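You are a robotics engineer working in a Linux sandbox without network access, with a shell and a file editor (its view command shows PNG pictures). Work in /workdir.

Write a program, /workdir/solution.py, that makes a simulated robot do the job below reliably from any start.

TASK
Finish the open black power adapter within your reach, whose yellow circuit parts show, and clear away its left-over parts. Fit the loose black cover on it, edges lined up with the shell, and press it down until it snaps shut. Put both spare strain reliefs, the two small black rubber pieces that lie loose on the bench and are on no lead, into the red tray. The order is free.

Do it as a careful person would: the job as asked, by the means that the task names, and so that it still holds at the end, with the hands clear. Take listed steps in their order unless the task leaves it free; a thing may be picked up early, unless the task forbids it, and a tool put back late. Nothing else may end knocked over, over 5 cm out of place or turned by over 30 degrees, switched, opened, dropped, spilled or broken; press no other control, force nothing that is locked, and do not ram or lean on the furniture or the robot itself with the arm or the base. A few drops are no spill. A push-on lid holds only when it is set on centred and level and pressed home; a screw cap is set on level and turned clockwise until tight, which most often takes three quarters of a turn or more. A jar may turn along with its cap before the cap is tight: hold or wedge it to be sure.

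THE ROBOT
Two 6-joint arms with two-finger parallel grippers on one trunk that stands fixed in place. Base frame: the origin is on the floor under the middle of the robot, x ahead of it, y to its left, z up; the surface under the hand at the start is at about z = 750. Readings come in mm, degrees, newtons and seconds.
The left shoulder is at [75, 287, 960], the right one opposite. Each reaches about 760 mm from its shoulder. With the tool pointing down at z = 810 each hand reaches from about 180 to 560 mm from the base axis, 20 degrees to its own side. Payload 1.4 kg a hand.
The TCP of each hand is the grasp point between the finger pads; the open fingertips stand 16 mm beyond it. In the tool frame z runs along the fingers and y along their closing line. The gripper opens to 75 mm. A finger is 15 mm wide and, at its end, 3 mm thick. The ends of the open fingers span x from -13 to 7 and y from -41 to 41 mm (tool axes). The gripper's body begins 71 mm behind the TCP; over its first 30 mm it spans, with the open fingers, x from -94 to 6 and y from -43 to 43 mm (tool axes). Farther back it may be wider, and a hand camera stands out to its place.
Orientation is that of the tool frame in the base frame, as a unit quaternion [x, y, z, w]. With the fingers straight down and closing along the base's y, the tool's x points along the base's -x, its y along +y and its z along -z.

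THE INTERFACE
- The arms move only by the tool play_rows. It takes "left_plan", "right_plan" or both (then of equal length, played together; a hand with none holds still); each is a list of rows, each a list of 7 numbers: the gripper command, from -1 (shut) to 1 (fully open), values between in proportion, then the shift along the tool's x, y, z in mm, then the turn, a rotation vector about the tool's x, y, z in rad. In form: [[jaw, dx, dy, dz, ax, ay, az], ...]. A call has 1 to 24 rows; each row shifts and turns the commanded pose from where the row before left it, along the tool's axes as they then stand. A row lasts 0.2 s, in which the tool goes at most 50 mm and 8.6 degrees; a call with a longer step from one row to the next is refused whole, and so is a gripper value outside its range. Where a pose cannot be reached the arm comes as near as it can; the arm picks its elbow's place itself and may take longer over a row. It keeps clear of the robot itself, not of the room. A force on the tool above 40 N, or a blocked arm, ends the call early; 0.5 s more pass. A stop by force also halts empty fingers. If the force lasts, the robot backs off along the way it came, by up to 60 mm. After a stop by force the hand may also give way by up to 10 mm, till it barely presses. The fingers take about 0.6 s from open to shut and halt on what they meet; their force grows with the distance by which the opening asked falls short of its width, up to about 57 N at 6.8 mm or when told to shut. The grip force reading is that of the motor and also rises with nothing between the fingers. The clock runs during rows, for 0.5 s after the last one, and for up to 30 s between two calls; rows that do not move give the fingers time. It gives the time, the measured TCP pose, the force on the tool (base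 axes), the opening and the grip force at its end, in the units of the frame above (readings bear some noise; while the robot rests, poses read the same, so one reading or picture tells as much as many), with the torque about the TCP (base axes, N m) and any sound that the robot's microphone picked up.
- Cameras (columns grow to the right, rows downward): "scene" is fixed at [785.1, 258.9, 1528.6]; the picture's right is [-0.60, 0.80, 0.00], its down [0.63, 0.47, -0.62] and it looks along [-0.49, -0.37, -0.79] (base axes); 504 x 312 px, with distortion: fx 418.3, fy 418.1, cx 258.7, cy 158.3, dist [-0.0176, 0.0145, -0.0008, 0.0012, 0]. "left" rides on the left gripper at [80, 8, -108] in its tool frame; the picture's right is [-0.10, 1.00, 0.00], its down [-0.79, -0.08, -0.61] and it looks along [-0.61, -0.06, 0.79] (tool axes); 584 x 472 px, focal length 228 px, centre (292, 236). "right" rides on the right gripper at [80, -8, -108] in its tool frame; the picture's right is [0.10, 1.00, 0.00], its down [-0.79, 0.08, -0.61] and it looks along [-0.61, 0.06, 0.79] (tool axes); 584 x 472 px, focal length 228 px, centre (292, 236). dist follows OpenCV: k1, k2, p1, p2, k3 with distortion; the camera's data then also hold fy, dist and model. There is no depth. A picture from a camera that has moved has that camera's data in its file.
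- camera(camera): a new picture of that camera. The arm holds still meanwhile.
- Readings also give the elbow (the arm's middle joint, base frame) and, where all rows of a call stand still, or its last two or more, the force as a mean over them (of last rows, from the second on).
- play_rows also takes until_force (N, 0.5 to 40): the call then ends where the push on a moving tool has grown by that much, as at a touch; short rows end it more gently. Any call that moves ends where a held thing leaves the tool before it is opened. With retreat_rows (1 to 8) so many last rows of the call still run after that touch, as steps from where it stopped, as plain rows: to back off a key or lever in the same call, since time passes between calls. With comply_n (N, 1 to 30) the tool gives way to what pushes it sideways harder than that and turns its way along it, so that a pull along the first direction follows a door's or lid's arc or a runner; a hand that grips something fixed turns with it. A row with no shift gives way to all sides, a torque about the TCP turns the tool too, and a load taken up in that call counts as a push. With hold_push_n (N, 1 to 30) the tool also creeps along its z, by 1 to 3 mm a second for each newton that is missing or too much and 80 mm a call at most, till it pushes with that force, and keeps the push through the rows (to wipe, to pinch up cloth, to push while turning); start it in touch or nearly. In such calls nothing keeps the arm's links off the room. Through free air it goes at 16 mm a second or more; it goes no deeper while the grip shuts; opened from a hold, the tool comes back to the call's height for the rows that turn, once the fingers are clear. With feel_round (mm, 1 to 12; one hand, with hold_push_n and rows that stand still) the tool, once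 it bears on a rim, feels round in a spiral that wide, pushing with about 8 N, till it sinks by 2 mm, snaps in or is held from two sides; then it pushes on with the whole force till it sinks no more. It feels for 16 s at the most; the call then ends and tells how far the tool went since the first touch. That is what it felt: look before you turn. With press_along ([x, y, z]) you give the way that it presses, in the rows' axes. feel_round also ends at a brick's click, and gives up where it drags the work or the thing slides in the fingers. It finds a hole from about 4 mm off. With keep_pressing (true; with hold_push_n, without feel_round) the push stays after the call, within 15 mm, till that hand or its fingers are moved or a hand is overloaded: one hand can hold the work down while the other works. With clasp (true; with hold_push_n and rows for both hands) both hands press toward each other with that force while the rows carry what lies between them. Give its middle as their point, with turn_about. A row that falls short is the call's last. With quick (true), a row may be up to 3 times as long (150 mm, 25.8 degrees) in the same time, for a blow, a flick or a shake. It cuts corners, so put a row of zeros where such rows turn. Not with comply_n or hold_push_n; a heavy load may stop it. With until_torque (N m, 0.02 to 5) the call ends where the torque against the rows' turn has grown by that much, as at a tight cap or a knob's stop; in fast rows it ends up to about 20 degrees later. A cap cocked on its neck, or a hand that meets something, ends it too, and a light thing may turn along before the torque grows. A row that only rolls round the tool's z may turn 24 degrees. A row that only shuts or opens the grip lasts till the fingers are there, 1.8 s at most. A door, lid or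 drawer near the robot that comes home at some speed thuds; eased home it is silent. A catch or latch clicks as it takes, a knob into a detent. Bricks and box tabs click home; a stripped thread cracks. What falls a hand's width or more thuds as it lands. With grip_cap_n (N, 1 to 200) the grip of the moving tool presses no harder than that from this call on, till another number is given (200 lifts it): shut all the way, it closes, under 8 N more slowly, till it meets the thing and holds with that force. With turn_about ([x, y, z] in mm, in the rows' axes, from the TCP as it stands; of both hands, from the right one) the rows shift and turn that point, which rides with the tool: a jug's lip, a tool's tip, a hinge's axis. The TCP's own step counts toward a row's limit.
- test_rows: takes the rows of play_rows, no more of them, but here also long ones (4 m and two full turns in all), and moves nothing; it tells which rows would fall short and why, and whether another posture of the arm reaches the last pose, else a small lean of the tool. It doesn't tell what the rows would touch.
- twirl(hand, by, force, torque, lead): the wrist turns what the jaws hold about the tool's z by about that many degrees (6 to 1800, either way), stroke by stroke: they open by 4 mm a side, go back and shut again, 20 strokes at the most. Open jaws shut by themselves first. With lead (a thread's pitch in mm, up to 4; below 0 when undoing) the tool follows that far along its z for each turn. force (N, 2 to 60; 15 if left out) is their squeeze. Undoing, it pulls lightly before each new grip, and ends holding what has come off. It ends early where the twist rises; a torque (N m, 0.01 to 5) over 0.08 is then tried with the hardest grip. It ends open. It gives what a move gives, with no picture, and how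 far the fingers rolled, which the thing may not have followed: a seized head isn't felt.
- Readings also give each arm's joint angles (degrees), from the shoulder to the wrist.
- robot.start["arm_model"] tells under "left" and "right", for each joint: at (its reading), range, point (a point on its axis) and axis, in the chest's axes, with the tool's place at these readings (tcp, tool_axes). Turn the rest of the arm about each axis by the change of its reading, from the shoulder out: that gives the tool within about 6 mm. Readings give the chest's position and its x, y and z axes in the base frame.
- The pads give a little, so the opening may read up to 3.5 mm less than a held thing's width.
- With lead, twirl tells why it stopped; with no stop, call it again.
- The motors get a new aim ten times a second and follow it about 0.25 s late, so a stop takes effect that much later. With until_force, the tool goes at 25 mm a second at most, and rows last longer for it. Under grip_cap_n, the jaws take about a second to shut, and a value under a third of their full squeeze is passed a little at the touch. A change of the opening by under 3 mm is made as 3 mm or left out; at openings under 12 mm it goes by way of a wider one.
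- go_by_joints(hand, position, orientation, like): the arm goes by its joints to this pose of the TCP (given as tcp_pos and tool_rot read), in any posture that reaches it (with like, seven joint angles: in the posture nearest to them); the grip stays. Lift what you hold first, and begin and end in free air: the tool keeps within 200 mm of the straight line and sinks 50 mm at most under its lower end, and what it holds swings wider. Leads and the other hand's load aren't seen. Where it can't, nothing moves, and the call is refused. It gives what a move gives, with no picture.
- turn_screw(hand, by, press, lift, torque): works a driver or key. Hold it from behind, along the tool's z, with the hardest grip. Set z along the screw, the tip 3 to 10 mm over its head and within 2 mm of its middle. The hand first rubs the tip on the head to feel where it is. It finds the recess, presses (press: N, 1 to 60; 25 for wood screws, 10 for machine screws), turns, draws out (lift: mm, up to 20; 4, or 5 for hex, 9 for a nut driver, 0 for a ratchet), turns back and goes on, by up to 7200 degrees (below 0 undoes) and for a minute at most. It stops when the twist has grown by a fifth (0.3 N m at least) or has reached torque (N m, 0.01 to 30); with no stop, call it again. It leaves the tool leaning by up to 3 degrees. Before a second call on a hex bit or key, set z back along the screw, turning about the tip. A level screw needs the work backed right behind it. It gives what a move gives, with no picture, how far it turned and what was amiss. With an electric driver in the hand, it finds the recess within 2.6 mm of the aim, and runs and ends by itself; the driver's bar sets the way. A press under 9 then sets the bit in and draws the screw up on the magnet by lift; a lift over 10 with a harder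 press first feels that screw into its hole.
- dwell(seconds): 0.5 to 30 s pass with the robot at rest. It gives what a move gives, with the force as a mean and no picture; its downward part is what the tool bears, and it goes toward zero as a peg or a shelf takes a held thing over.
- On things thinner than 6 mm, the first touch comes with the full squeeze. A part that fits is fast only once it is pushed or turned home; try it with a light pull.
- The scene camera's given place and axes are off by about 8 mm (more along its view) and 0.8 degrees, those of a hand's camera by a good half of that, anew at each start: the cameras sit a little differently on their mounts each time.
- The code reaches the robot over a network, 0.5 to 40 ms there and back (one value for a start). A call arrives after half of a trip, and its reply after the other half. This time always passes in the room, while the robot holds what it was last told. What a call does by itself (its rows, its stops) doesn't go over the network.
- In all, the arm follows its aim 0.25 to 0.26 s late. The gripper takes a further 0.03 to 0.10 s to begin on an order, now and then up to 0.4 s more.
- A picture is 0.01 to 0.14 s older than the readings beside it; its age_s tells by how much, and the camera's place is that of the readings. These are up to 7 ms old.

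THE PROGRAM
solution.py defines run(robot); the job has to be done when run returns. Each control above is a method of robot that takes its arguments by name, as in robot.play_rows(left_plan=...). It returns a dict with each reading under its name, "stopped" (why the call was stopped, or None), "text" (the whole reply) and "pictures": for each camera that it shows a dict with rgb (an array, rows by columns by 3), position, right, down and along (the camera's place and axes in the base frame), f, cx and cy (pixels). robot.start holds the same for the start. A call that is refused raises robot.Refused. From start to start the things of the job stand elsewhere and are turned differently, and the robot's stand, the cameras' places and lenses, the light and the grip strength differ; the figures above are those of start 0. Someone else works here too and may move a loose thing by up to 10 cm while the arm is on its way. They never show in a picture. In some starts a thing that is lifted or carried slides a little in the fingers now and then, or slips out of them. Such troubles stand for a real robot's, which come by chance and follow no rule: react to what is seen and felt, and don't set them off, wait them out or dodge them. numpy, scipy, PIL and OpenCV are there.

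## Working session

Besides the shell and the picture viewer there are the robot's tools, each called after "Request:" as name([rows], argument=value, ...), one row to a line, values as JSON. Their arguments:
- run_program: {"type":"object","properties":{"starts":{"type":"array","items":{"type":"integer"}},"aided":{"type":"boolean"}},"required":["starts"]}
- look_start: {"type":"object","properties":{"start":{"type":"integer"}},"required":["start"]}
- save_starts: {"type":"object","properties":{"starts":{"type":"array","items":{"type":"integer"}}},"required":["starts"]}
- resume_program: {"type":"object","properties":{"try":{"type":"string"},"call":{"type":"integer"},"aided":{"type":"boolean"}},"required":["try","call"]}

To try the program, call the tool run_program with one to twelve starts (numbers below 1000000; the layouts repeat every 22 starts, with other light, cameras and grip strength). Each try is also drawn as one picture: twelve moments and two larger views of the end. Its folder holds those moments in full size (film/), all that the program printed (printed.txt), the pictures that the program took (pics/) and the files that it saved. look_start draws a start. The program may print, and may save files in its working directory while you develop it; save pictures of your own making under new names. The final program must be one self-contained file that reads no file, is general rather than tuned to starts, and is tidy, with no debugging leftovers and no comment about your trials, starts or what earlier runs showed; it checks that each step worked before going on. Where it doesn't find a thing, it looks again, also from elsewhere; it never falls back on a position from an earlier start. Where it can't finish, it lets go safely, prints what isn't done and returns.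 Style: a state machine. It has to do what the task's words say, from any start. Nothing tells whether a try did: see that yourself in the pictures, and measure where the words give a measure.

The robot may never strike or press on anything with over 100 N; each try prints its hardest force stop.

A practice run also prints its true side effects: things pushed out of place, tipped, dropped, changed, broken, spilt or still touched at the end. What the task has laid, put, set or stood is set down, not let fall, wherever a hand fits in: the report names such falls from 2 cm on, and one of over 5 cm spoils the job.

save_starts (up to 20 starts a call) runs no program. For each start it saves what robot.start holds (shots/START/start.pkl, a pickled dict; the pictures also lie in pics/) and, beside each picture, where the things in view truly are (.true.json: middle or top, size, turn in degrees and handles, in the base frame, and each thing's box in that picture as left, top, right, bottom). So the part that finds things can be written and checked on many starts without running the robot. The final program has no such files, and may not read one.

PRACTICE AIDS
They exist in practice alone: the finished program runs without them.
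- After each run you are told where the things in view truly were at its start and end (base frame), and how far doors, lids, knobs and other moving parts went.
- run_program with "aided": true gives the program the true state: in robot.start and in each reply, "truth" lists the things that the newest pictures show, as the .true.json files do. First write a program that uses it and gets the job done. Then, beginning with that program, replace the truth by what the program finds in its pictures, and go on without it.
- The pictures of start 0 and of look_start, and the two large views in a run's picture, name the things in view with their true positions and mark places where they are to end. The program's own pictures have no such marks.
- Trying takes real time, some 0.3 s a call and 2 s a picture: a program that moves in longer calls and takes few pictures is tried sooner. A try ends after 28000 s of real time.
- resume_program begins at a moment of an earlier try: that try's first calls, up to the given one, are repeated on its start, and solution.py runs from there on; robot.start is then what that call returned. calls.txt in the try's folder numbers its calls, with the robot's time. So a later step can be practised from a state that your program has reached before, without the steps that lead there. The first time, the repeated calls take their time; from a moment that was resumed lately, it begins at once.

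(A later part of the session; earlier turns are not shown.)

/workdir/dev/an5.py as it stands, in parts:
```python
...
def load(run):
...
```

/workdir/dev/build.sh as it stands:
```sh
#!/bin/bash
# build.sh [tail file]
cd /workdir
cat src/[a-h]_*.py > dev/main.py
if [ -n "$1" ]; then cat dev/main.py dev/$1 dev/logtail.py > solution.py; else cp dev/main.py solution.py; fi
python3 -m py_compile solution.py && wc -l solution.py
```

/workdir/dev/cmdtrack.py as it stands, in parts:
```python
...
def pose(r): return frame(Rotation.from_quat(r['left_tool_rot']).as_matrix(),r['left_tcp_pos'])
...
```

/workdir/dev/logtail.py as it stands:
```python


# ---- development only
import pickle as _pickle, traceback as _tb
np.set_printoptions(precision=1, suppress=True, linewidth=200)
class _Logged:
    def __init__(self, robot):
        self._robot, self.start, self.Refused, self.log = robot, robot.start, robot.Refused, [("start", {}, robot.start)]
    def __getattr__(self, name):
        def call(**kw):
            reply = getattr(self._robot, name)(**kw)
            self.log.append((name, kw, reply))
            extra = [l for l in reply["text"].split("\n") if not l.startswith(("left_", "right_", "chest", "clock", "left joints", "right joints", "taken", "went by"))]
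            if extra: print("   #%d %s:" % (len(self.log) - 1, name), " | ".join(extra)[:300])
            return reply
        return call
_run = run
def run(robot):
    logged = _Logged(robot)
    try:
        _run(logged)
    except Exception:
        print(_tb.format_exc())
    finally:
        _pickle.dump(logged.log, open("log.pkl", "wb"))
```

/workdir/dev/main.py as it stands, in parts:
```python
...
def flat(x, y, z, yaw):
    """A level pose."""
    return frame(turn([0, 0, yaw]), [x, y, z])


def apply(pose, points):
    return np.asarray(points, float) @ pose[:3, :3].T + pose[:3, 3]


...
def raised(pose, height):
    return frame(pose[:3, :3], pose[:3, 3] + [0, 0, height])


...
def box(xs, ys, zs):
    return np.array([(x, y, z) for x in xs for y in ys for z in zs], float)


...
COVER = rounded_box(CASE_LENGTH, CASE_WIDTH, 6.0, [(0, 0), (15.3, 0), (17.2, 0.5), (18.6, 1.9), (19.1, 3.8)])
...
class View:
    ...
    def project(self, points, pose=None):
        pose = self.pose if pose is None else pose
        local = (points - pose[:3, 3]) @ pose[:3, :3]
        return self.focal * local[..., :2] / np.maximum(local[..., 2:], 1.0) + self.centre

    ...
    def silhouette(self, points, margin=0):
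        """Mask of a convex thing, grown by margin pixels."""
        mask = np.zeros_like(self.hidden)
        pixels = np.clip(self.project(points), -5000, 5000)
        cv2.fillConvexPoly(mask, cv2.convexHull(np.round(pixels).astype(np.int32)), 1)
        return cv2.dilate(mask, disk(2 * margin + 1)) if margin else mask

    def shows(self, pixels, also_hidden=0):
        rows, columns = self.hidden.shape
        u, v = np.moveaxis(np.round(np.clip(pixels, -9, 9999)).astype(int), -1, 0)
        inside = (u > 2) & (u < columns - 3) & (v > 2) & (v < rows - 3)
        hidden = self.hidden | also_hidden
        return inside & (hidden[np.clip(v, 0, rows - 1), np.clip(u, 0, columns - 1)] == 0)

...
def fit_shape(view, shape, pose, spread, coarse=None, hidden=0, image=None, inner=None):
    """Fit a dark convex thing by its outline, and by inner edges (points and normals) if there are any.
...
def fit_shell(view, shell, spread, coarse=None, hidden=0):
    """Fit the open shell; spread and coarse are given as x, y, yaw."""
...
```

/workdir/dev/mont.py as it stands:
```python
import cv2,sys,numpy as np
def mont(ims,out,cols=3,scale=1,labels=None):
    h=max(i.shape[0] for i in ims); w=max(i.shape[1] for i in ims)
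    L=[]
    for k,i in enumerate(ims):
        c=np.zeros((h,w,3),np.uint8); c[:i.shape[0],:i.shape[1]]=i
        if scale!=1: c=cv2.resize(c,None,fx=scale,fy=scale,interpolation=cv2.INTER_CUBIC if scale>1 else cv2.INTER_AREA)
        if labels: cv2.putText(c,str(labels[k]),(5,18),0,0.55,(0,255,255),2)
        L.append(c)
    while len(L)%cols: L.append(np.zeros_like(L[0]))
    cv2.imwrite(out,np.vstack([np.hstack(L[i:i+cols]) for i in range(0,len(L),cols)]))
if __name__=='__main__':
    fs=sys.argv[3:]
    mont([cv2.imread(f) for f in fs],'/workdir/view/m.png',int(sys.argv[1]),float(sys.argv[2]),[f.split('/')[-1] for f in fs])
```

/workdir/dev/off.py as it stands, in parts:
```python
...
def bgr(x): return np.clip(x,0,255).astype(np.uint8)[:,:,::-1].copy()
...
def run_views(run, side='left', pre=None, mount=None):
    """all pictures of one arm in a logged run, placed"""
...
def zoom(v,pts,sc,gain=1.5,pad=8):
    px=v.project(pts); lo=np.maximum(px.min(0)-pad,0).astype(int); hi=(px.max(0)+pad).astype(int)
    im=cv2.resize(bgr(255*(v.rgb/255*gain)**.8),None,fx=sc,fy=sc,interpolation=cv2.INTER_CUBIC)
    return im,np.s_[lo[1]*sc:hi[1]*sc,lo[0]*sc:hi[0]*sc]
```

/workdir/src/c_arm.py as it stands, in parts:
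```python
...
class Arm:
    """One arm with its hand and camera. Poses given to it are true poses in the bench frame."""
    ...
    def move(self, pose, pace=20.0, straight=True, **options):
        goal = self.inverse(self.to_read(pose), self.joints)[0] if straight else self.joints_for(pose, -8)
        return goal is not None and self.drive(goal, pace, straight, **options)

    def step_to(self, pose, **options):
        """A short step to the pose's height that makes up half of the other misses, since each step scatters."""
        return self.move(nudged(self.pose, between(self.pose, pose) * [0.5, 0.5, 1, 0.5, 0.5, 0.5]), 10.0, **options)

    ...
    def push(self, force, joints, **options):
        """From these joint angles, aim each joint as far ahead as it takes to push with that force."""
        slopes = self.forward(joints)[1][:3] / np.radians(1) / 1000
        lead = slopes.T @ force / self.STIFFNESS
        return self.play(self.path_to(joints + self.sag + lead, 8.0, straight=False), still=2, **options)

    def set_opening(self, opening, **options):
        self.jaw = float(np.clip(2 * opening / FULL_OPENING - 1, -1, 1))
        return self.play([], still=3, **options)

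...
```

```bash
cd /workdir; cat > dev/x6.py <<'E'
def P(p): return np.r_[p[:3,3], Rotation.from_matrix(p[:3,:3]).as_rotvec(degrees=True)]
def run(robot):
    V, held, shell = _pickle.load(open('/workdir/runs/016_start3/touch.pkl', 'rb'))
    arm = Arm.__new__(Arm); vars(arm).update(V); arm.robot = robot
    def look():
        nonlocal held, shell
        v = arm.look(); c, s2 = fit_shape(v, COVER, arm.pose @ held, [2, 1, 2, .5, 3, .5]); slip = P(inv(arm.pose @ held) @ c); held = inv(arm.pose) @ c
        T = [(t['centre'], t['tilt'], t['foot_top_z']) for t in robot.log[-1][2]['truth'] if t['name'] in ('adapter cover', 'closed power adapter')]
        print('  look', '%.2f' % s2, 'rel', P(inv(shell) @ c), T)
    q = arm.joints.copy()
    for n in (10, 20, 25, 30, 35, 40, 30, 20, 10, 5, 0, -3):
        ok = arm.push([0, 0, -n], q); print(n, ok, arm.force, arm.reply['left_tcp_pos'])
        if n not in (10, 20): look()
    arm.set_opening(75); arm.aim = arm.joints.copy(); arm.move(raised(arm.pose, 50)); arm.look()
E
dev/build.sh x6.py
```

```text
818 solution.py
```

Request:
resume_program(try="016_start3", call=36, aided=true)

```text
start 3: the program ran to its end; ended at 60 s after 23 calls; force stops 0; side effects: none; picture: runs/017_start3/film.png
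truly, at the start (base frame, mm): closed power adapter middle [489.0, 14.0, 772.0], turned -133.0 degrees; spare strain relief middle [322.0, -55.0, 754.0], turned -36.0 degrees; red reject tray middle [559.0, -168.0, 775.0], turned -123.0 degrees; spare strain relief middle [404.0, -131.0, 760.0], turned -50.0 degrees; white rag middle [220.0, -131.0, 762.0], its own corners [[306.0, -111.0, 760.0], [252.0, -137.0, 753.0], [191.0, -226.0, 758.0], [138.0, -41.0, 742.0]], 49% lying open; output lead middle [420.0, 99.0, 756.0]; strain relief middle [435.0, 41.0, 773.0], turned -133.0 degrees; white rag middle [366.0, -364.0, 764.0], its own corners [[446.0, -328.0, 755.0], [387.0, -353.0, 751.0], [265.0, -423.0, 753.0], [365.0, -242.0, 751.0]], 40% lying open; coiled lead middle [471.0, 180.0, 755.0], turned 47.0 degrees; plug lead middle [496.0, 226.0, 752.0]; adapter cover middle [559.0, 78.0, 765.0], turned -135.0 degrees; barrel plug middle [547.0, 260.0, 755.0], turned -135.0 degrees
truly, at the end (base frame, mm): closed power adapter middle [490.0, 18.0, 772.0], turned -132.0 degrees; spare strain relief middle [322.0, -55.0, 754.0], turned -36.0 degrees; red reject tray middle [559.0, -168.0, 775.0], turned -123.0 degrees; spare strain relief middle [404.0, -131.0, 760.0], turned -50.0 degrees; adapter cover middle [487.0, 15.0, 788.0], turned -128.0 degrees; strain relief middle [444.0, 38.0, 776.0], turned -128.0 degrees; output lead middle [425.0, 97.0, 756.0]; coiled lead middle [471.0, 180.0, 755.0], turned 47.0 degrees; plug lead middle [496.0, 226.0, 752.0]; white rag middle [220.0, -131.0, 762.0], its own corners [[306.0, -111.0, 760.0], [252.0, -137.0, 753.0], [191.0, -226.0, 758.0], [138.0, -41.0, 742.0]], 49% lying open; barrel plug middle [547.0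, 260.0, 755.0], turned -135.0 degrees; white rag middle [366.0, -364.0, 764.0], its own corners [[446.0, -328.0, 755.0], [387.0, -353.0, 751.0], [265.0, -423.0, 753.0], [365.0, -242.0, 751.0]], 40% lying open; aluminium profile middle [707.0, -240.0, 770.0], turned -133.0 degrees
10 True [-0.5 -0.5  8.9] [483.1, 10.0, 800.2]
20 True [-1.8  0.3 17.9] [481.1, 10.7, 797.2]
   #3 play_rows: heard: snap
25 True [ 0.3  0.1 20.3] [478.6, 12.7, 790.3]
  look 0.57 rel [ 0.3 -1.3 17.5 -0.5  0.9 -0.1] [([489.0, 13.0, 772.0], 0, [756.0, 788.0]), ([489.0, 13.0, 784.0], 1, [774.0, 794.0])]
30 True [ 2.9  0.1 26.8] [477.3, 13.9, 787.6]
  look 0.52 rel [-0.1 -1.1 18.6  0.2  0.2  0.2] [([489.0, 13.0, 772.0], 0, [756.0, 788.0]), ([489.0, 13.0, 784.0], 0, [774.0, 794.0])]
   #7 play_rows: stops so far: 1 | stopped in row 5 (left hand): the arm was blocked; the commanded pose is now the measured one
35 False [0.3 0.4 4.4] [482.5, 11.4, 795.0]
  look 0.53 rel [ 0.1  0.9 18.4  0.2 -0.   0.3] [([489.0, 13.0, 772.0], 0, [756.0, 789.0]), ([489.0, 13.0, 784.0], 0, [774.0, 793.0])]
   #9 play_rows: stops so far: 2 | stopped in row 21 (left hand): the arm was blocked; the commanded pose is now the measured one
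40 False [1.  0.7 3.8] [482.1, 11.0, 794.9]
  look 0.53 rel [ 0.1  0.3 18.4  0.2 -0.1  0.3] [([489.0, 13.0, 772.0], 0, [756.0, 789.0]), ([489.0, 13.0, 784.0], 0, [774.0, 793.0])]
   #11 play_rows: stops so far: 2
30 True [ 4.5  1.4 26.8] [475.6, 14.0, 782.9]
  look 0.53 rel [-0.1 -2.2 18.4  0.2 -0.1  0.3] [([489.0, 13.0, 772.0], 0, [756.0, 789.0]), ([489.0, 13.0, 784.0], 0, [774.0, 793.0])]
   #13 play_rows: stops so far: 2
20 True [-2.2 -0.2 20. ] [478.9, 12.1, 790.3]
   #14 play_rows: stops so far: 2
10 True [ 1.1  0.6 10.4] [481.3, 10.9, 792.9]
   #15 play_rows: stops so far: 2
5 True [3.1 2.3 5.1] [481.4, 10.6, 794.5]
  look 0.53 rel [-0.1 -0.5 18.5  0.1 -0.1  0.3] [([489.0, 13.0, 772.0], 0, [756.0, 789.0]), ([489.0, 13.0, 784.0], 0, [774.0, 793.0])]
   #17 play_rows: stops so far: 2
0 True [-6.9 -0.2  0.6] [482.2, 10.5, 795.4]
  look 0.52 rel [ 0.1 -0.  18.4  0.1  0.   0.2] [([489.0, 13.0, 772.0], 0, [756.0, 789.0]), ([489.0, 13.0, 784.0], 0, [774.0, 793.0])]
   #19 play_rows: stops so far: 2
-3 True [ 1.6 -0.2 -1.6] [481.8, 10.4, 796.7]
  look 0.54 rel [-0.4 -0.4 18.6  0.   0.1  0.2] [([488.0, 13.0, 772.0], 0, [756.0, 789.0]), ([488.0, 13.0, 784.0], 0, [774.0, 794.0])]
   #21 play_rows: heard: pop | stops so far: 2
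   #22 play_rows: stops so far: 2
```

```bash
cd /workdir/dev; python3 - <<'E'
import pickle,cv2,numpy as np,glob
L=pickle.load(open('../runs/017_start3/log.pkl','rb'))
for i in range(1,len(L)):
    n,k,r=L[i]
    if n=='camera': print(i,[(t['name'][:9],t['centre'],t['yaw'],t['tilt'],t['foot_top_z']) for t in r['truth'] if t['name'] in('adapter cover','closed power adapter','strain relief')])
    elif i>16: print(i,r['left_tcp_pos'],r['left_ft_force'],r['left_width'],r['left_gripper_force'],r['clock'], len(k['left_plan']),k['left_plan'][-1])
fs=sorted(glob.glob('../runs/017_start3/pics/*left.png')); fs=[fs[1],fs[-2],fs[-1]]
ims=[cv2.resize(cv2.imread(f)[110:360,170:400],None,fx=2.5,fy=2.5,interpolation=cv2.INTER_CUBIC) for f in fs]
cv2.imwrite('../view/m.png',np.clip(255*(np.hstack(ims)/255*1.3)**.75,0,255).astype(np.uint8))
E
ls ../runs/017_start3/film
```

```text
4 [('closed po', [489.0, 13.0, 772.0], -133.0, 0, [756.0, 788.0]), ('adapter c', [489.0, 13.0, 784.0], -133.0, 1, [774.0, 794.0]), ('strain re', [435.0, 41.0, 773.0], -133.0, 5, [767.0, 778.0])]
6 [('closed po', [489.0, 13.0, 772.0], -133.0, 0, [756.0, 788.0]), ('adapter c', [489.0, 13.0, 784.0], -133.0, 0, [774.0, 794.0]), ('strain re', [435.0, 41.0, 772.0], -133.0, 7, [767.0, 778.0])]
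8 [('closed po', [489.0, 13.0, 772.0], -133.0, 0, [756.0, 789.0]), ('adapter c', [489.0, 13.0, 784.0], -133.0, 0, [774.0, 793.0]), ('strain re', [435.0, 41.0, 774.0], -132.0, 3, [768.0, 779.0])]
10 [('closed po', [489.0, 13.0, 772.0], -133.0, 0, [756.0, 789.0]), ('adapter c', [489.0, 13.0, 784.0], -133.0, 0, [774.0, 793.0]), ('strain re', [435.0, 41.0, 774.0], -132.0, 3, [768.0, 779.0])]
12 [('closed po', [489.0, 13.0, 772.0], -133.0, 0, [756.0, 789.0]), ('adapter c', [489.0, 13.0, 784.0], -133.0, 0, [774.0, 793.0]), ('strain re', [435.0, 41.0, 774.0], -132.0, 3, [768.0, 779.0])]
16 [('closed po', [489.0, 13.0, 772.0], -133.0, 0, [756.0, 789.0]), ('adapter c', [489.0, 13.0, 784.0], -133.0, 0, [774.0, 793.0]), ('strain re', [435.0, 41.0, 774.0], -132.0, 3, [768.0, 779.0])]
17 [482.2, 10.5, 795.4] [-5.0, 4.7, 0.6] 57.5 34.2 55.8 6 [-1.0, 0.0, 0.0, 0.0, 0.0, 0.0, 0.0]
18 [('closed po', [489.0, 13.0, 772.0], -133.0, 0, [756.0, 789.0]), ('adapter c', [489.0, 13.0, 784.0], -133.0, 0, [774.0, 793.0]), ('strain re', [435.0, 41.0, 774.0], -132.0, 3, [769.0, 779.0])]
19 [481.8, 10.4, 796.7] [1.0, -1.3, -1.6] 57.5 33.5 57.2 4 [-1.0, 0.0, 0.0, 0.0, 0.0, 0.0, 0.0]
20 [('closed po', [488.0, 13.0, 772.0], -133.0, 0, [756.0, 789.0]), ('adapter c', [488.0, 13.0, 784.0], -133.0, 0, [774.0, 794.0]), ('strain re', [435.0, 41.0, 774.0], -132.0, 3, [769.0, 779.0])]
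21 [482.0, 9.5, 797.0] [-1.5, 1.8, -0.8] 75.1 0.0 58.6 3 [1.0, 0.0, 0.0, 0.0, 0.0, 0.0, 0.0]
22 [483.0, 7.7, 851.6] [3.9, -2.3, -1.7] 75.1 0.1 59.8 3 [1.0, -7.0142619850233245, -0.5238574679425478, -18.41166858039844, -0.0012883666429221266, -0.005514197834499131, 0.0008605632114410192]
23 [('closed po', [490.0, 18.0, 772.0], -132.0, 0, [756.0, 788.0]), ('adapter c', [487.0, 15.0, 788.0], -128.0, 6, [772.0, 803.0]), ('strain re', [444.0, 38.0, 776.0], -128.0, 15, [769.0, 783.0])]
00_0s.png
01_7s.png
02_12s.png
03_18s.png
04_23s.png
05_30s.png
06_30s.png
07_35s.png
08_42s.png
09_50s.png
10_56s.png
11_60s.png
```

View /workdir/view/m.png

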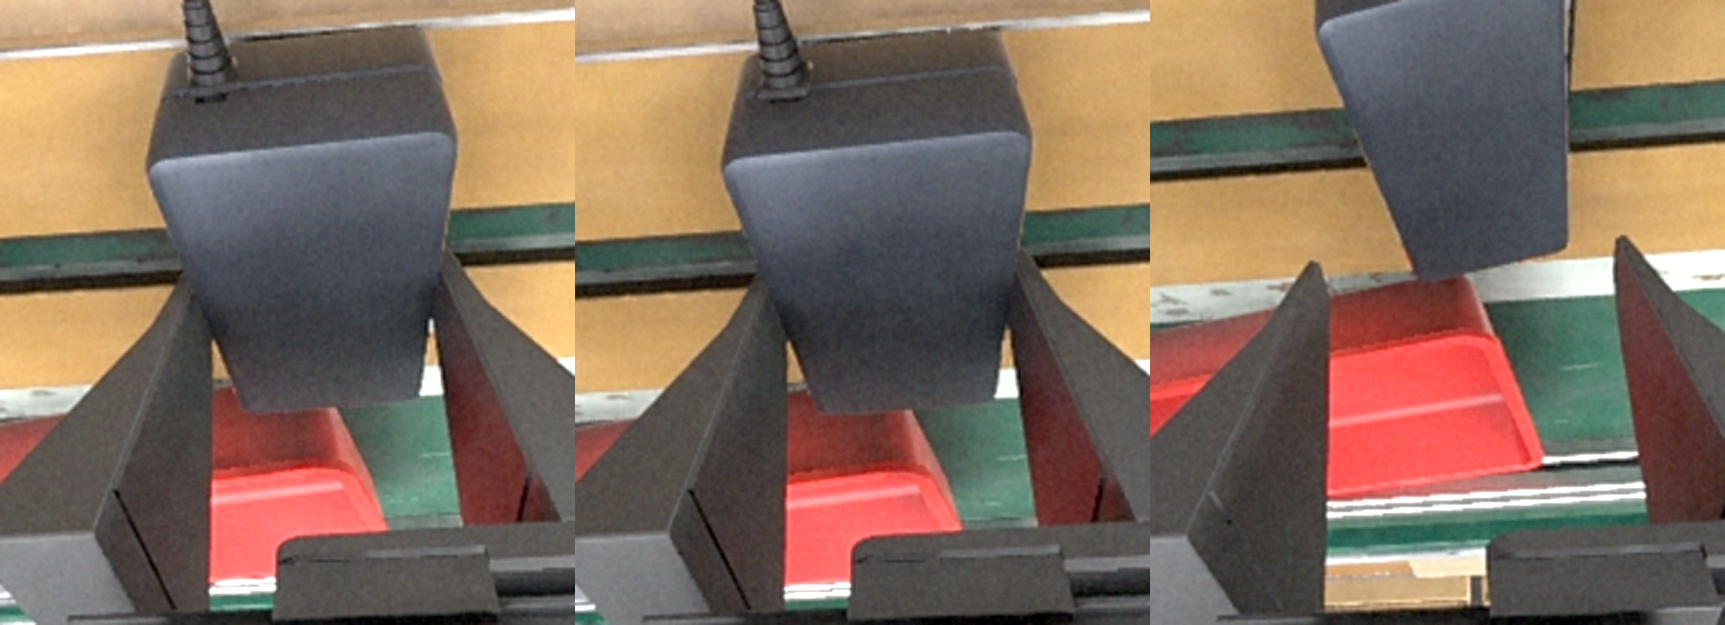

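```bash
cd /workdir; cat > dev/x6.py <<'E'
def P(p): return np.r_[p[:3,3], Rotation.from_matrix(p[:3,:3]).as_rotvec(degrees=True)]
def run(robot):
    V, held, shell = _pickle.load(open('/workdir/runs/016_start3/touch.pkl', 'rb'))
    arm = Arm.__new__(Arm); vars(arm).update(V); arm.robot = robot
    def look(tag):
        nonlocal held, shell
        v = arm.look(); c, s2 = fit_shape(v, COVER, arm.pose @ held, [1, .5, 1, .3, 2, .3]); held = inv(arm.pose) @ c
        sh, s1 = fit_shell(v, shell, [.5, 2, .3], None, hidden=v.silhouette(apply(c, COVER), 3))
        if s1 > .4: shell = sh
        T = [(t['centre'], t['tilt']) for t in robot.log[-1][2]['truth'] if t['name'] in ('strain relief',)]
        rel = P(inv(shell) @ c); print(tag, 'rel', rel, 'F', arm.force[2].round(1), 'shell', P(shell)[[0, 5]], T); return rel
    goal = lambda h: raised(shell, h) @ inv(held)
    for k in range(8):
        sag, pw = arm.sag.copy(), arm.play_width.copy()
        arm.move(goal(29), 10); arm.step_to(goal(26)); 
        for _ in range(6):
            rel = P(inv(shell) @ arm.pose @ held)
            if max(abs(rel[:2])) < .5 and rel[2] < 26: break
            arm.step_to(goal(max(min(rel[2] - .7, 25), 24)))
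        look('  up')
        for h in (22, 20, 18, 16):
            arm.step_to(goal(h))
            if arm.touching: break
        rel = look('down')
        arm.sag, arm.play_width = sag, pw
        if rel[2] < 21: break
    print('CALL', len(robot.log) - 1); _pickle.dump(({k: v for k, v in vars(arm).items() if k != 'robot'}, held, shell), open('touch.pkl', 'wb'))
    q = arm.joints.copy()
    for n in (5, 10, 15, 20, 25, 30, 10, 0):
        ok = arm.push([0, 0, -n], q); look(n)
    arm.set_opening(75); arm.look(); arm.aim = arm.joints.copy(); arm.move(raised(arm.pose, 50)); arm.look()
E
dev/build.sh x6.py
```

```text
835 solution.py
```

Request:
resume_program(try="016_start3", call=36, aided=true)

```text
start 3: the program ran to its end; ended at 98 s after 90 calls; force stops 0; side effects: none; picture: runs/018_start3/film.png
truly, at the start (base frame, mm): closed power adapter middle [489.0, 14.0, 772.0], turned -133.0 degrees; spare strain relief middle [322.0, -55.0, 754.0], turned -36.0 degrees; red reject tray middle [559.0, -168.0, 775.0], turned -123.0 degrees; spare strain relief middle [404.0, -131.0, 760.0], turned -50.0 degrees; white rag middle [220.0, -131.0, 762.0], its own corners [[306.0, -111.0, 760.0], [252.0, -137.0, 753.0], [191.0, -226.0, 758.0], [138.0, -41.0, 742.0]], 49% lying open; output lead middle [420.0, 99.0, 756.0]; strain relief middle [435.0, 41.0, 773.0], turned -133.0 degrees; white rag middle [366.0, -364.0, 764.0], its own corners [[446.0, -328.0, 755.0], [387.0, -353.0, 751.0], [265.0, -423.0, 753.0], [365.0, -242.0, 751.0]], 40% lying open; coiled lead middle [471.0, 180.0, 755.0], turned 47.0 degrees; plug lead middle [496.0, 226.0, 752.0]; adapter cover middle [559.0, 78.0, 765.0], turned -135.0 degrees;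 barrel plug middle [547.0, 260.0, 755.0], turned -135.0 degrees
truly, at the end (base frame, mm): closed power adapter middle [484.0, 17.0, 772.0], turned -134.0 degrees; spare strain relief middle [322.0, -55.0, 754.0], turned -36.0 degrees; red reject tray middle [559.0, -168.0, 775.0], turned -123.0 degrees; spare strain relief middle [404.0, -131.0, 760.0], turned -50.0 degrees; adapter cover middle [488.0, 13.0, 784.0], turned -133.0 degrees; strain relief middle [431.0, 46.0, 774.0], turned -133.0 degrees; output lead middle [416.0, 102.0, 756.0]; coiled lead middle [471.0, 180.0, 755.0], turned 47.0 degrees; plug lead middle [496.0, 226.0, 752.0]; white rag middle [220.0, -131.0, 762.0], its own corners [[306.0, -111.0, 760.0], [252.0, -137.0, 753.0], [191.0, -226.0, 758.0], [138.0, -41.0, 742.0]], 49% lying open; barrel plug middle [547.0, 260.0, 755.0], turned -135.0 degrees; white rag middle [366.0, -364.0, 764.0], its own corners [[446.0, -328.0, 755.0], [387.0, -353.0, 751.0], [265.0, -423.0, 753.0], [365.0, -242.0, 751.0]], 40% lying open; aluminium profile middle [707.0, -240.0, 770.0], turned -133.0 degrees
  up rel [ 0.7 -0.6 25.5  0.  -0.2 -0. ] F 0.5 shell [-16.   2.] [([435.0, 41.0, 773.0], 0)]
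down rel [ 1.7 -0.5 23.2  0.1 -0.6 -0. ] F 3.9 shell [-15.9   2. ] [([436.0, 41.0, 773.0], 0)]
  up rel [ 0.6 -0.8 24.7 -0.1 -0.2 -0. ] F 0.1 shell [-16.1   2. ] [([435.0, 41.0, 773.0], 0)]
down rel [ 3.5 -0.6 22.2 -0.  -0.8 -0. ] F 5.3 shell [-16.1   2. ] [([436.0, 41.0, 774.0], 12)]
  up rel [ 1.1 -0.1 23.7  0.  -0.1 -0. ] F 1.2 shell [-16.6   2. ] [([435.0, 42.0, 773.0], 0)]
down rel [ 4.1  0.7 22.2  0.1 -0.9 -0.1] F 6.2 shell [-16.7   2. ] [([435.0, 41.0, 775.0], 12)]
  up rel [ 1.2  0.2 23.8  0.  -0.1  0. ] F -0.3 shell [-17.3   2. ] [([434.0, 42.0, 774.0], 0)]
down rel [ 3.1  0.5 22.3  0.1 -0.5  0. ] F 4.2 shell [-17.8   2. ] [([434.0, 42.0, 774.0], 6)]
  up rel [-0.8 -0.4 23.9 -0.1  0.2 -0. ] F -3.1 shell [-17.8   2. ] [([432.0, 45.0, 774.0], 0)]
down rel [ 1.3  0.9 21.7  0.  -0.4 -0. ] F 3.5 shell [-17.8   2. ] [([432.0, 45.0, 774.0], 11)]
  up rel [ 0.5  0.4 23.9  0.   0.   0.1] F 0.4 shell [-17.8   2. ] [([432.0, 45.0, 774.0], 0)]
down rel [ 0.9  0.8 19.2  0.  -0.3  0.1] F 3.4 shell [-17.8   2. ] [([431.0, 46.0, 774.0], 1)]
CALL 70
5 rel [ 1.6 -0.2 18.8 -0.1 -0.4  0.1] F 5.0 shell [-17.8   2. ] [([431.0, 46.0, 774.0], 2)]
10 rel [ 1.7 -0.9 18.3 -0.1 -0.   0.1] F 8.2 shell [-17.8   2. ] [([431.0, 46.0, 774.0], 2)]
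15 rel [ 1.7 -0.8 18.2  0.1 -0.   0.1] F 13.4 shell [-17.8   2. ] [([431.0, 46.0, 774.0], 2)]
20 rel [ 1.6 -1.3 18.2  0.1  0.   0.1] F 18.3 shell [-17.8   2. ] [([431.0, 46.0, 774.0], 2)]
25 rel [ 1.6 -1.6 18.2  0.1  0.   0.1] F 23.1 shell [-17.8   2. ] [([431.0, 46.0, 774.0], 2)]
30 rel [ 1.7 -1.8 18.2  0.1 -0.1  0.1] F 26.1 shell [-17.8   2. ] [([431.0, 46.0, 774.0], 2)]
10 rel [ 1.9 -0.9 18.3  0.  -0.   0.2] F 8.8 shell [-17.8   2. ] [([431.0, 46.0, 774.0], 2)]
0 rel [ 1.2 -0.1 18.5 -0.   0.1  0.2] F 0.2 shell [-17.8   2. ] [([431.0, 46.0, 774.0], 2)]
```

```bash
cd /workdir/dev; cat > t7.py <<'E'
from off import *
g,V=pickle.load(open('cal4.pkl','rb'))
ps=flat(g['sx'],0,756,g['syaw']); ims=[];lab=[]
for v in V:
    pts=apply(ps,box((-72,-42),(-30,-4),(12,23)))
    px=v.project(pts)
    if not v.shows(px).all(): continue
    d=norm(v.pose[:3,3]-pts.mean(0))
    if d>115: continue
    c=px.mean(0); sc=d/228*16   # 16 px per mm
    M=np.array([[sc,0,240-sc*c[0]],[0,sc,240-sc*c[1]]])
    im=cv2.warpAffine(bgr(255*(v.rgb/255*2.2)**.8),M,(480,480),flags=cv2.INTER_CUBIC)
    for x in (-56,-54,-52,-50,-48):
        for y in (-23,-11):
            q=M@np.r_[v.project(apply(ps,[[x,y,22]]))[0],1]; cv2.circle(im,tuple(q.round().astype(int)),2,(0,0,255) if x==-52 else (0,255,255),-1)
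    ims.append(im); lab.append(str(apply(inv(ps),v.pose[:3,3]).round()))
print(len(ims)); mont(ims[:8],'../view/m.png',4,1,lab[:8])
E
python3 t7.py
```

```text
0Traceback (most recent call last):
  File "/workdir/dev/t7.py", line 17, in <module>
    print(len(ims)); mont(ims[:8],'../view/m.png',4,1,lab[:8])
                     ~~~~^^^^^^^^^^^^^^^^^^^^^^^^^^^^^^^^^^^^^
  File "/workdir/dev/mont.py", line 3, in mont
    h=max(i.shape[0] for i in ims); w=max(i.shape[1] for i in ims)
ValueError: max() iterable argument is empty
```

View /workdir/view/m.png

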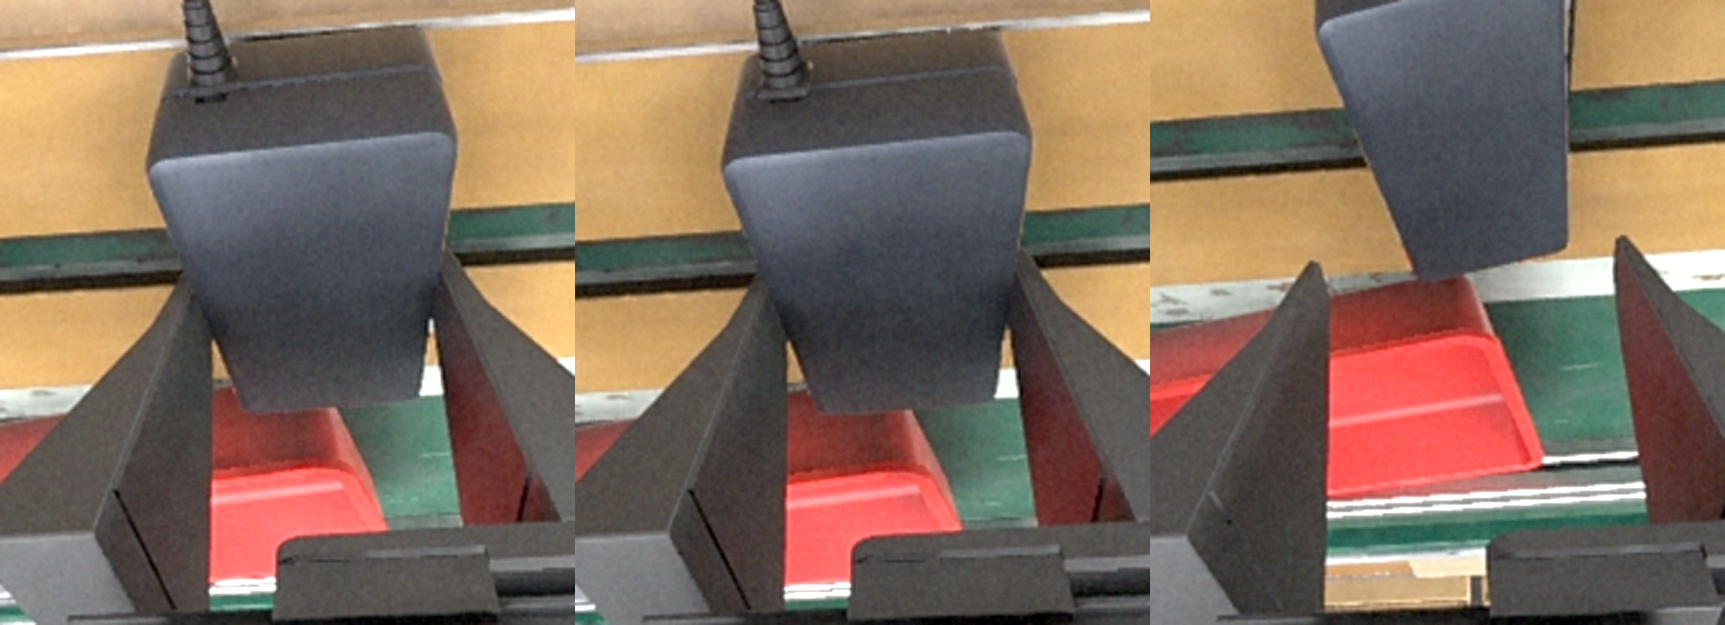

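```bash
cd /workdir/dev; sed -i 's/if d>115: continue/if d>160: continue/' t7.py; python3 t7.py
```

```text
8
```

View /workdir/view/m.png

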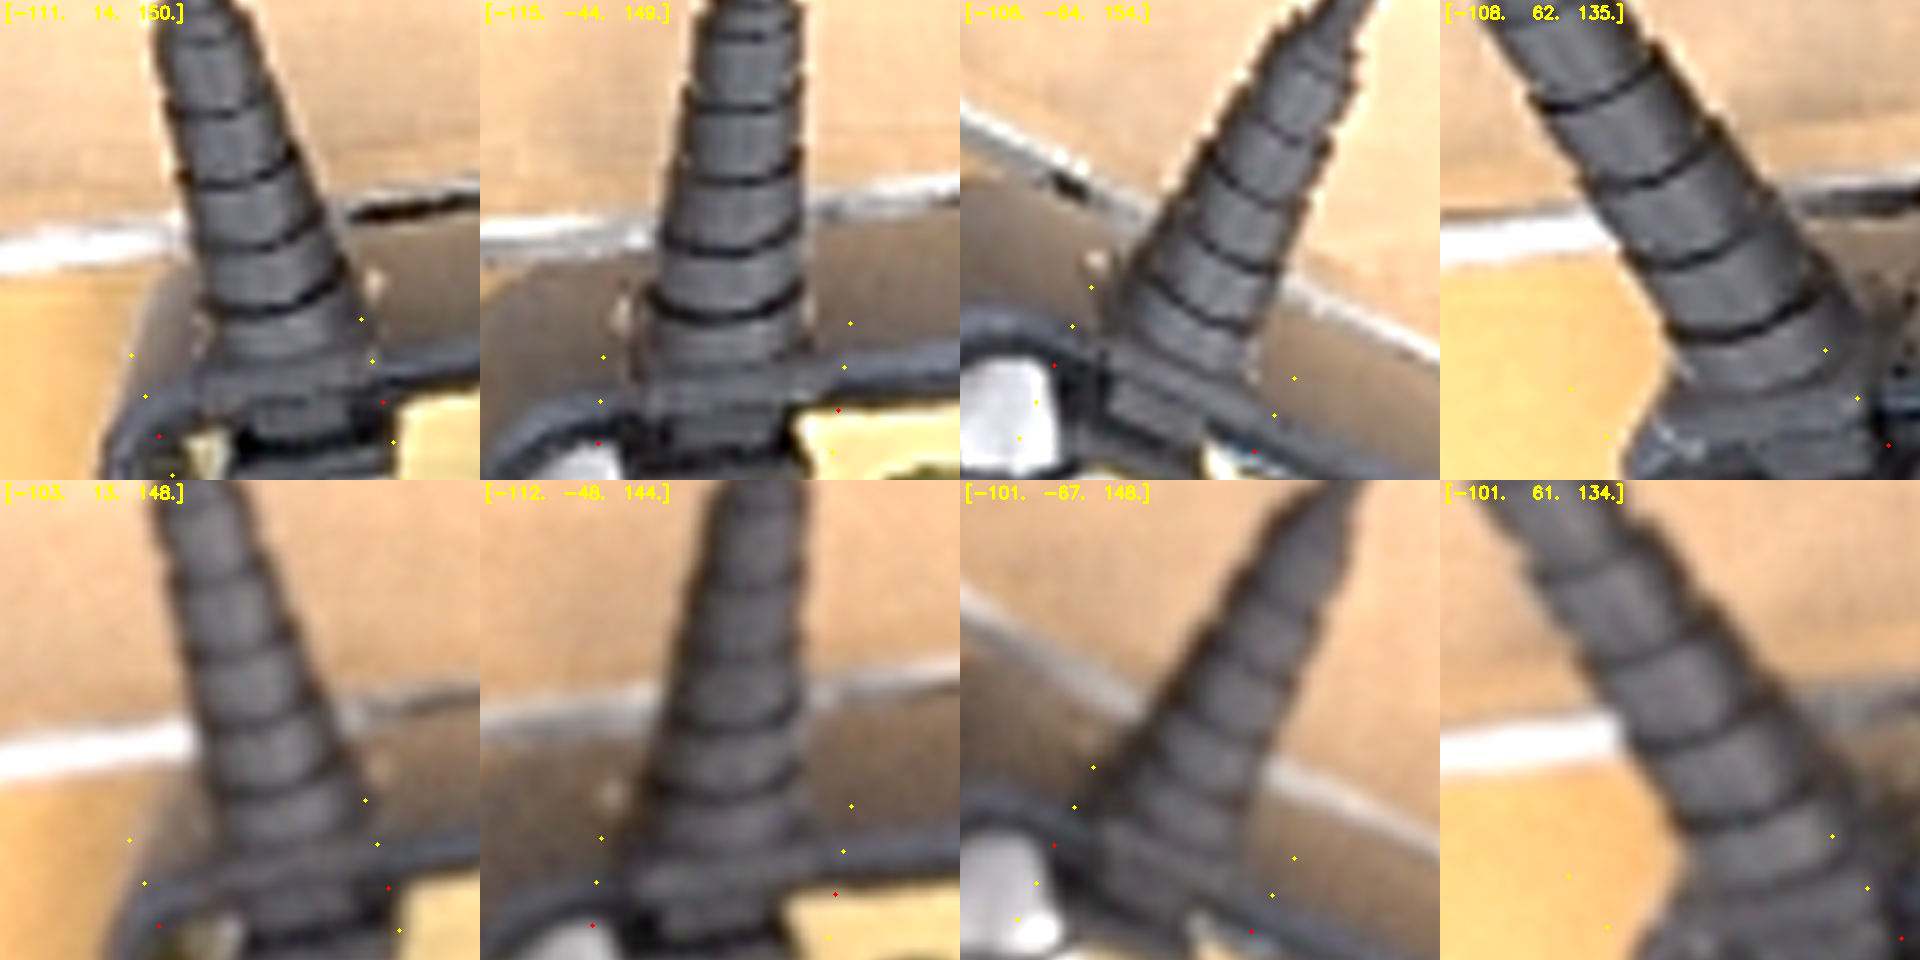

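```bash
cd /workdir; cat > dev/x6.py <<'E'
def P(p): return np.r_[p[:3,3], Rotation.from_matrix(p[:3,:3]).as_rotvec(degrees=True)]
def run(robot):
    V, held, shell = _pickle.load(open('/workdir/runs/016_start3/above.pkl', 'rb'))
    arm = Arm.__new__(Arm); vars(arm).update(V); arm.robot = robot
    def look(tag):
        nonlocal held, shell
        v = arm.look(); c, s2 = fit_shape(v, COVER, arm.pose @ held, [1, .5, 1, .3, 2, .3]); held = inv(arm.pose) @ c
        sh, s1 = fit_shell(v, shell, [2, 2, .3], None, hidden=v.silhouette(apply(c, COVER), 3))
        if s1 > .4: shell = sh
        T = [(t['centre'], t['tilt']) for t in robot.log[-1][2]['truth'] if t['name'] in ('strain relief', 'closed power adapter')]
        rel = P(inv(shell) @ c); print(tag, 'rel', rel, 'F', arm.force[2].round(1), 'shell', P(shell)[[0, 5]], T); return rel
    goal = lambda h, x=-1.2: shell @ flat(x, 0, h, 0) @ inv(held)
    for k in range(4):
        sag, pw = arm.sag.copy(), arm.play_width.copy()
        for h in (34, 31, 29): arm.step_to(goal(h))
        look('  high')
        for _ in range(8):
            rel = P(inv(shell) @ arm.pose @ held)
            if max(abs(rel[:2] - [-1.2, 0])) < .6 and rel[2] < 25.5: break
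            arm.step_to(goal(max(min(rel[2] - 1.5, 27), 24)))
        look('  up')
        for h in (22, 20, 18, 16, 15):
            arm.step_to(goal(h, -.6)); rel = look('  %d' % h)
            if arm.touching: break
        arm.sag, arm.play_width = sag, pw
        if rel[2] < 21: break
        arm.move(raised(arm.pose, 12), 6)
    print('CALL', len(robot.log) - 1); _pickle.dump(({k: v for k, v in vars(arm).items() if k != 'robot'}, held, shell), open('touch.pkl', 'wb'))
    q = arm.joints.copy()
    for n in (5, 10, 15, 20, 25, 30, 10, 0):
        ok = arm.push([0, 0, -n], q); look(n)
    arm.set_opening(75); arm.look(); arm.aim = arm.joints.copy(); arm.move(raised(arm.pose, 50)); arm.look()
E
dev/build.sh x6.py
```

```text
836 solution.py
```

Request:
resume_program(try="016_start3", call=23, aided=true)

```text
start 3: the program ran to its end; ended at 80 s after 81 calls; force stops 0; side effects: none; picture: runs/019_start3/film.png
truly, at the start (base frame, mm): closed power adapter middle [489.0, 14.0, 772.0], turned -133.0 degrees; spare strain relief middle [322.0, -55.0, 754.0], turned -36.0 degrees; red reject tray middle [559.0, -168.0, 775.0], turned -123.0 degrees; spare strain relief middle [404.0, -131.0, 760.0], turned -50.0 degrees; white rag middle [220.0, -131.0, 762.0], its own corners [[306.0, -111.0, 760.0], [252.0, -137.0, 753.0], [191.0, -226.0, 758.0], [138.0, -41.0, 742.0]], 49% lying open; output lead middle [420.0, 99.0, 756.0]; strain relief middle [435.0, 41.0, 773.0], turned -133.0 degrees; white rag middle [366.0, -364.0, 764.0], its own corners [[446.0, -328.0, 755.0], [387.0, -353.0, 751.0], [265.0, -423.0, 753.0], [365.0, -242.0, 751.0]], 40% lying open; coiled lead middle [471.0, 180.0, 755.0], turned 47.0 degrees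; plug lead middle [496.0, 226.0, 752.0]; adapter cover middle [559.0, 78.0, 765.0], turned -135.0 degrees; barrel plug middle [547.0, 260.0, 755.0], turned -135.0 degrees
truly, at the end (base frame, mm): closed power adapter middle [487.0, 14.0, 772.0], turned -133.0 degrees; spare strain relief middle [322.0, -55.0, 754.0], turned -36.0 degrees; red reject tray middle [559.0, -168.0, 775.0], turned -123.0 degrees; spare strain relief middle [404.0, -131.0, 760.0], turned -50.0 degrees; adapter cover middle [487.0, 14.0, 785.0], turned -133.0 degrees; strain relief middle [434.0, 42.0, 773.0], turned -133.0 degrees; output lead middle [419.0, 99.0, 756.0]; coiled lead middle [471.0, 180.0, 755.0], turned 47.0 degrees; plug lead middle [496.0, 226.0, 752.0]; white rag middle [220.0, -131.0, 762.0], its own corners [[306.0, -111.0, 760.0], [252.0, -137.0, 753.0], [191.0, -226.0, 758.0], [138.0, -41.0, 742.0]], 49% lying open; barrel plug middle [547.0, 260.0, 755.0], turned -135.0 degrees; white rag middle [366.0, -364.0, 764.0], its own corners [[446.0, -328.0, 755.0], [387.0, -353.0, 751.0], [265.0, -423.0, 753.0], [365.0, -242.0, 751.0]], 40% lying open; aluminium profile middle [707.0, -240.0, 770.0], turned -133.0 degrees
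. ] [([488.0, 14.0, 772.0], 0), ([435.0, 41.0, 773.0], 0)]
  up rel [-0.7 -0.2 25.2  0.1 -0.1 -0.1] F 0.7 shell [-16.2   2. ] [([488.0, 14.0, 772.0], 0), ([435.0, 41.0, 773.0], 0)]
  22 rel [ 0.1 -0.8 23.4  0.2 -0.4 -0.1] F 1.0 shell [-16.2   2. ] [([488.0, 14.0, 772.0], 0), ([435.0, 41.0, 773.0], 0)]
  20 rel [ 0.8 -0.4 23.3  0.2 -0.5 -0.1] F 1.5 shell [-16.2   2. ] [([488.0, 14.0, 772.0], 0), ([435.0, 41.0, 773.0], 0)]
  18 rel [ 3.  -0.3 22.7  0.2 -1.  -0.1] F 3.8 shell [-16.2   2. ] [([488.0, 14.0, 772.0], 0), ([435.0, 41.0, 774.0], 9)]
  high rel [ 0.3 -1.  29.4 -0.  -0.2 -0.1] F 2.4 shell [-16.3   2. ] [([488.0, 14.0, 772.0], 0), ([435.0, 41.0, 773.0], 0)]
  up rel [-0.7  0.2 24.   0.   0.1  0.1] F -0.1 shell [-16.3   2. ] [([488.0, 14.0, 772.0], 0), ([435.0, 41.0, 773.0], 0)]
  22 rel [ 0.7 -0.3 23.6  0.1 -0.2 -0. ] F 3.2 shell [-16.3   2. ] [([488.0, 14.0, 772.0], 0), ([435.0, 41.0, 773.0], 0)]
  high rel [-0.7 -0.5 29.   0.2 -0.2 -0.1] F 0.4 shell [-16.6   2. ] [([488.0, 14.0, 772.0], 0), ([435.0, 41.0, 773.0], 0)]
  up rel [-1.8 -0.3 25.1  0.1  0.5 -0.1] F 0.3 shell [-16.6   2. ] [([488.0, 14.0, 772.0], 0), ([435.0, 41.0, 773.0], 0)]
  22 rel [-0.5 -0.1 24.9  0.1  0.2 -0.1] F 1.4 shell [-16.6   2. ] [([488.0, 14.0, 772.0], 0), ([435.0, 41.0, 773.0], 0)]
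  20 rel [ 1.3 -0.1 23.5  0.2 -0.4 -0.1] F 2.9 shell [-16.5   2. ] [([488.0, 14.0, 772.0], 0), ([435.0, 41.0, 773.0], 0)]
  18 rel [ 3.6  0.1 22.2  0.3 -1.  -0.1] F 5.5 shell [-16.6   2. ] [([488.0, 14.0, 772.0], 0), ([435.0, 41.0, 774.0], 10)]
CALL 61
5 rel [-3.6 -2.  25.1  0.1  0.7  0. ] F 1.4 shell [-16.6   2. ] [([487.0, 14.0, 772.0], 0), ([434.0, 42.0, 774.0], 0)]
10 rel [-3.6 -2.2 24.9  0.1  0.4  0. ] F 7.0 shell [-16.6   2. ] [([487.0, 14.0, 772.0], 0), ([434.0, 42.0, 774.0], 0)]
15 rel [-3.5 -2.4 23.5  0.1 -1.2  0.1] F 10.6 shell [-16.6   2. ] [([487.0, 14.0, 772.0], 0), ([434.0, 42.0, 773.0], 1)]
20 rel [-3.5 -2.8 23.3  0.1 -1.5  0.1] F 15.2 shell [-16.6   2. ] [([487.0, 14.0, 772.0], 0), ([434.0, 42.0, 773.0], 1)]
25 rel [-3.5 -2.9 23.2  0.2 -1.6  0.1] F 19.8 shell [-16.6   2. ] [([487.0, 14.0, 772.0], 0), ([434.0, 42.0, 773.0], 2)]
30 rel [-3.6 -3.2 23.2  0.2 -1.6  0.1] F 24.7 shell [-16.6   2. ] [([487.0, 14.0, 772.0], 0), ([434.0, 42.0, 772.0], 3)]
10 rel [-3.6 -2.  23.4  0.2 -1.5  0.1] F 6.5 shell [-16.6   2. ] [([487.0, 14.0, 772.0], 0), ([434.0, 42.0, 773.0], 3)]
0 rel [-1.  -1.2 25.1  0.3 -1.9  0.1] F -1.5 shell [-16.6   2. ] [([487.0, 14.0, 772.0], 0), ([434.0, 42.0, 773.0], 0)]
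```

```bash
cd /workdir/dev; cat > t8.py <<'E'
from off import *
np.set_printoptions(precision=2,suppress=True,linewidth=200)
ims=[]
for run,pre in (('016_start3',None),('019_start3',('016_start3',23))):
    L=pickle.load(open(f'../runs/{run}/log.pkl','rb'))
    for n,k,r in L[-4:]:
        if n=='camera':
            print([(t['name'][:9],t['centre'],t['yaw'],t['tilt'],t['foot_top_z']) for t in r['truth'] if t['name'] in('adapter cover','closed power adapter','strain relief')])
    B,W=run_views(run,pre=pre)
    for v in W[-2:]:
        sh=flat(-16,0,756,2); best=max((fit_shape(v,COVER,flat(-16,y,776,2),[3,3,3,2,3,2],[2,3,2,0,0,1]) for y in (-4,2,8)),key=lambda f:f[1]); c=best[0]
        print(P(c),best[1])
        im,sl=zoom(v,apply(c,box((-60,0),(-32,32),(-22,19))),5,1.8); ims.append(im[sl])
mont(ims,'../view/m.png',2)
E
python3 t8.py; grep -n heard ../runs/019_start3/printed.txt; head -3 ../runs/019_start3/printed.txt
```

```text
[('closed po', [490.0, 13.0, 772.0], -132.0, 0, [756.0, 788.0]), ('adapter c', [489.0, 12.0, 785.0], -132.0, 1, [775.0, 796.0]), ('strain re', [436.0, 40.0, 773.0], -133.0, 0, [769.0, 778.0])]
[-16.19   1.19 774.73   0.1    0.6    2.54] 0.5357142857142857
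[-14.9    2.95 775.9   -0.52   0.6    2.94] 0.7483870967741936
[('closed po', [487.0, 14.0, 772.0], -133.0, 0, [756.0, 788.0]), ('adapter c', [487.0, 14.0, 785.0], -133.0, 2, [774.0, 796.0]), ('strain re', [434.0, 42.0, 773.0], -133.0, 1, [769.0, 778.0])]
[('closed po', [487.0, 14.0, 772.0], -133.0, 0, [756.0, 788.0]), ('adapter c', [487.0, 14.0, 785.0], -133.0, 2, [774.0, 796.0]), ('strain re', [434.0, 42.0, 773.0], -133.0, 1, [769.0, 778.0])]
[-17.84   3.17 775.78  -0.8    1.     2.  ] 0.6497175141242938
[-19.01   3.17 775.99   0.11  -0.24   2.04] 0.7530120481927711
  high rel [-0.7  1.3 32.5  0.3 -0.1  0.3] F 3.2 shell [-15.9   2. ] [([489.0, 14.0, 772.0], 0), ([435.0, 41.0, 773.0], 0)]
  up rel [-1.7  0.5 23.7  0.1 -0.2 -0.1] F -1.4 shell [-15.9   2. ] [([489.0, 14.0, 772.0], 0), ([435.0, 41.0, 773.0], 0)]
  22 rel [-1.7 -0.7 24.4  0.   0.2 -0.1] F 0.2 shell [-15.9   2. ] [([488.0, 14.0, 772.0], 0), ([435.0, 41.0, 773.0], 0)]
```

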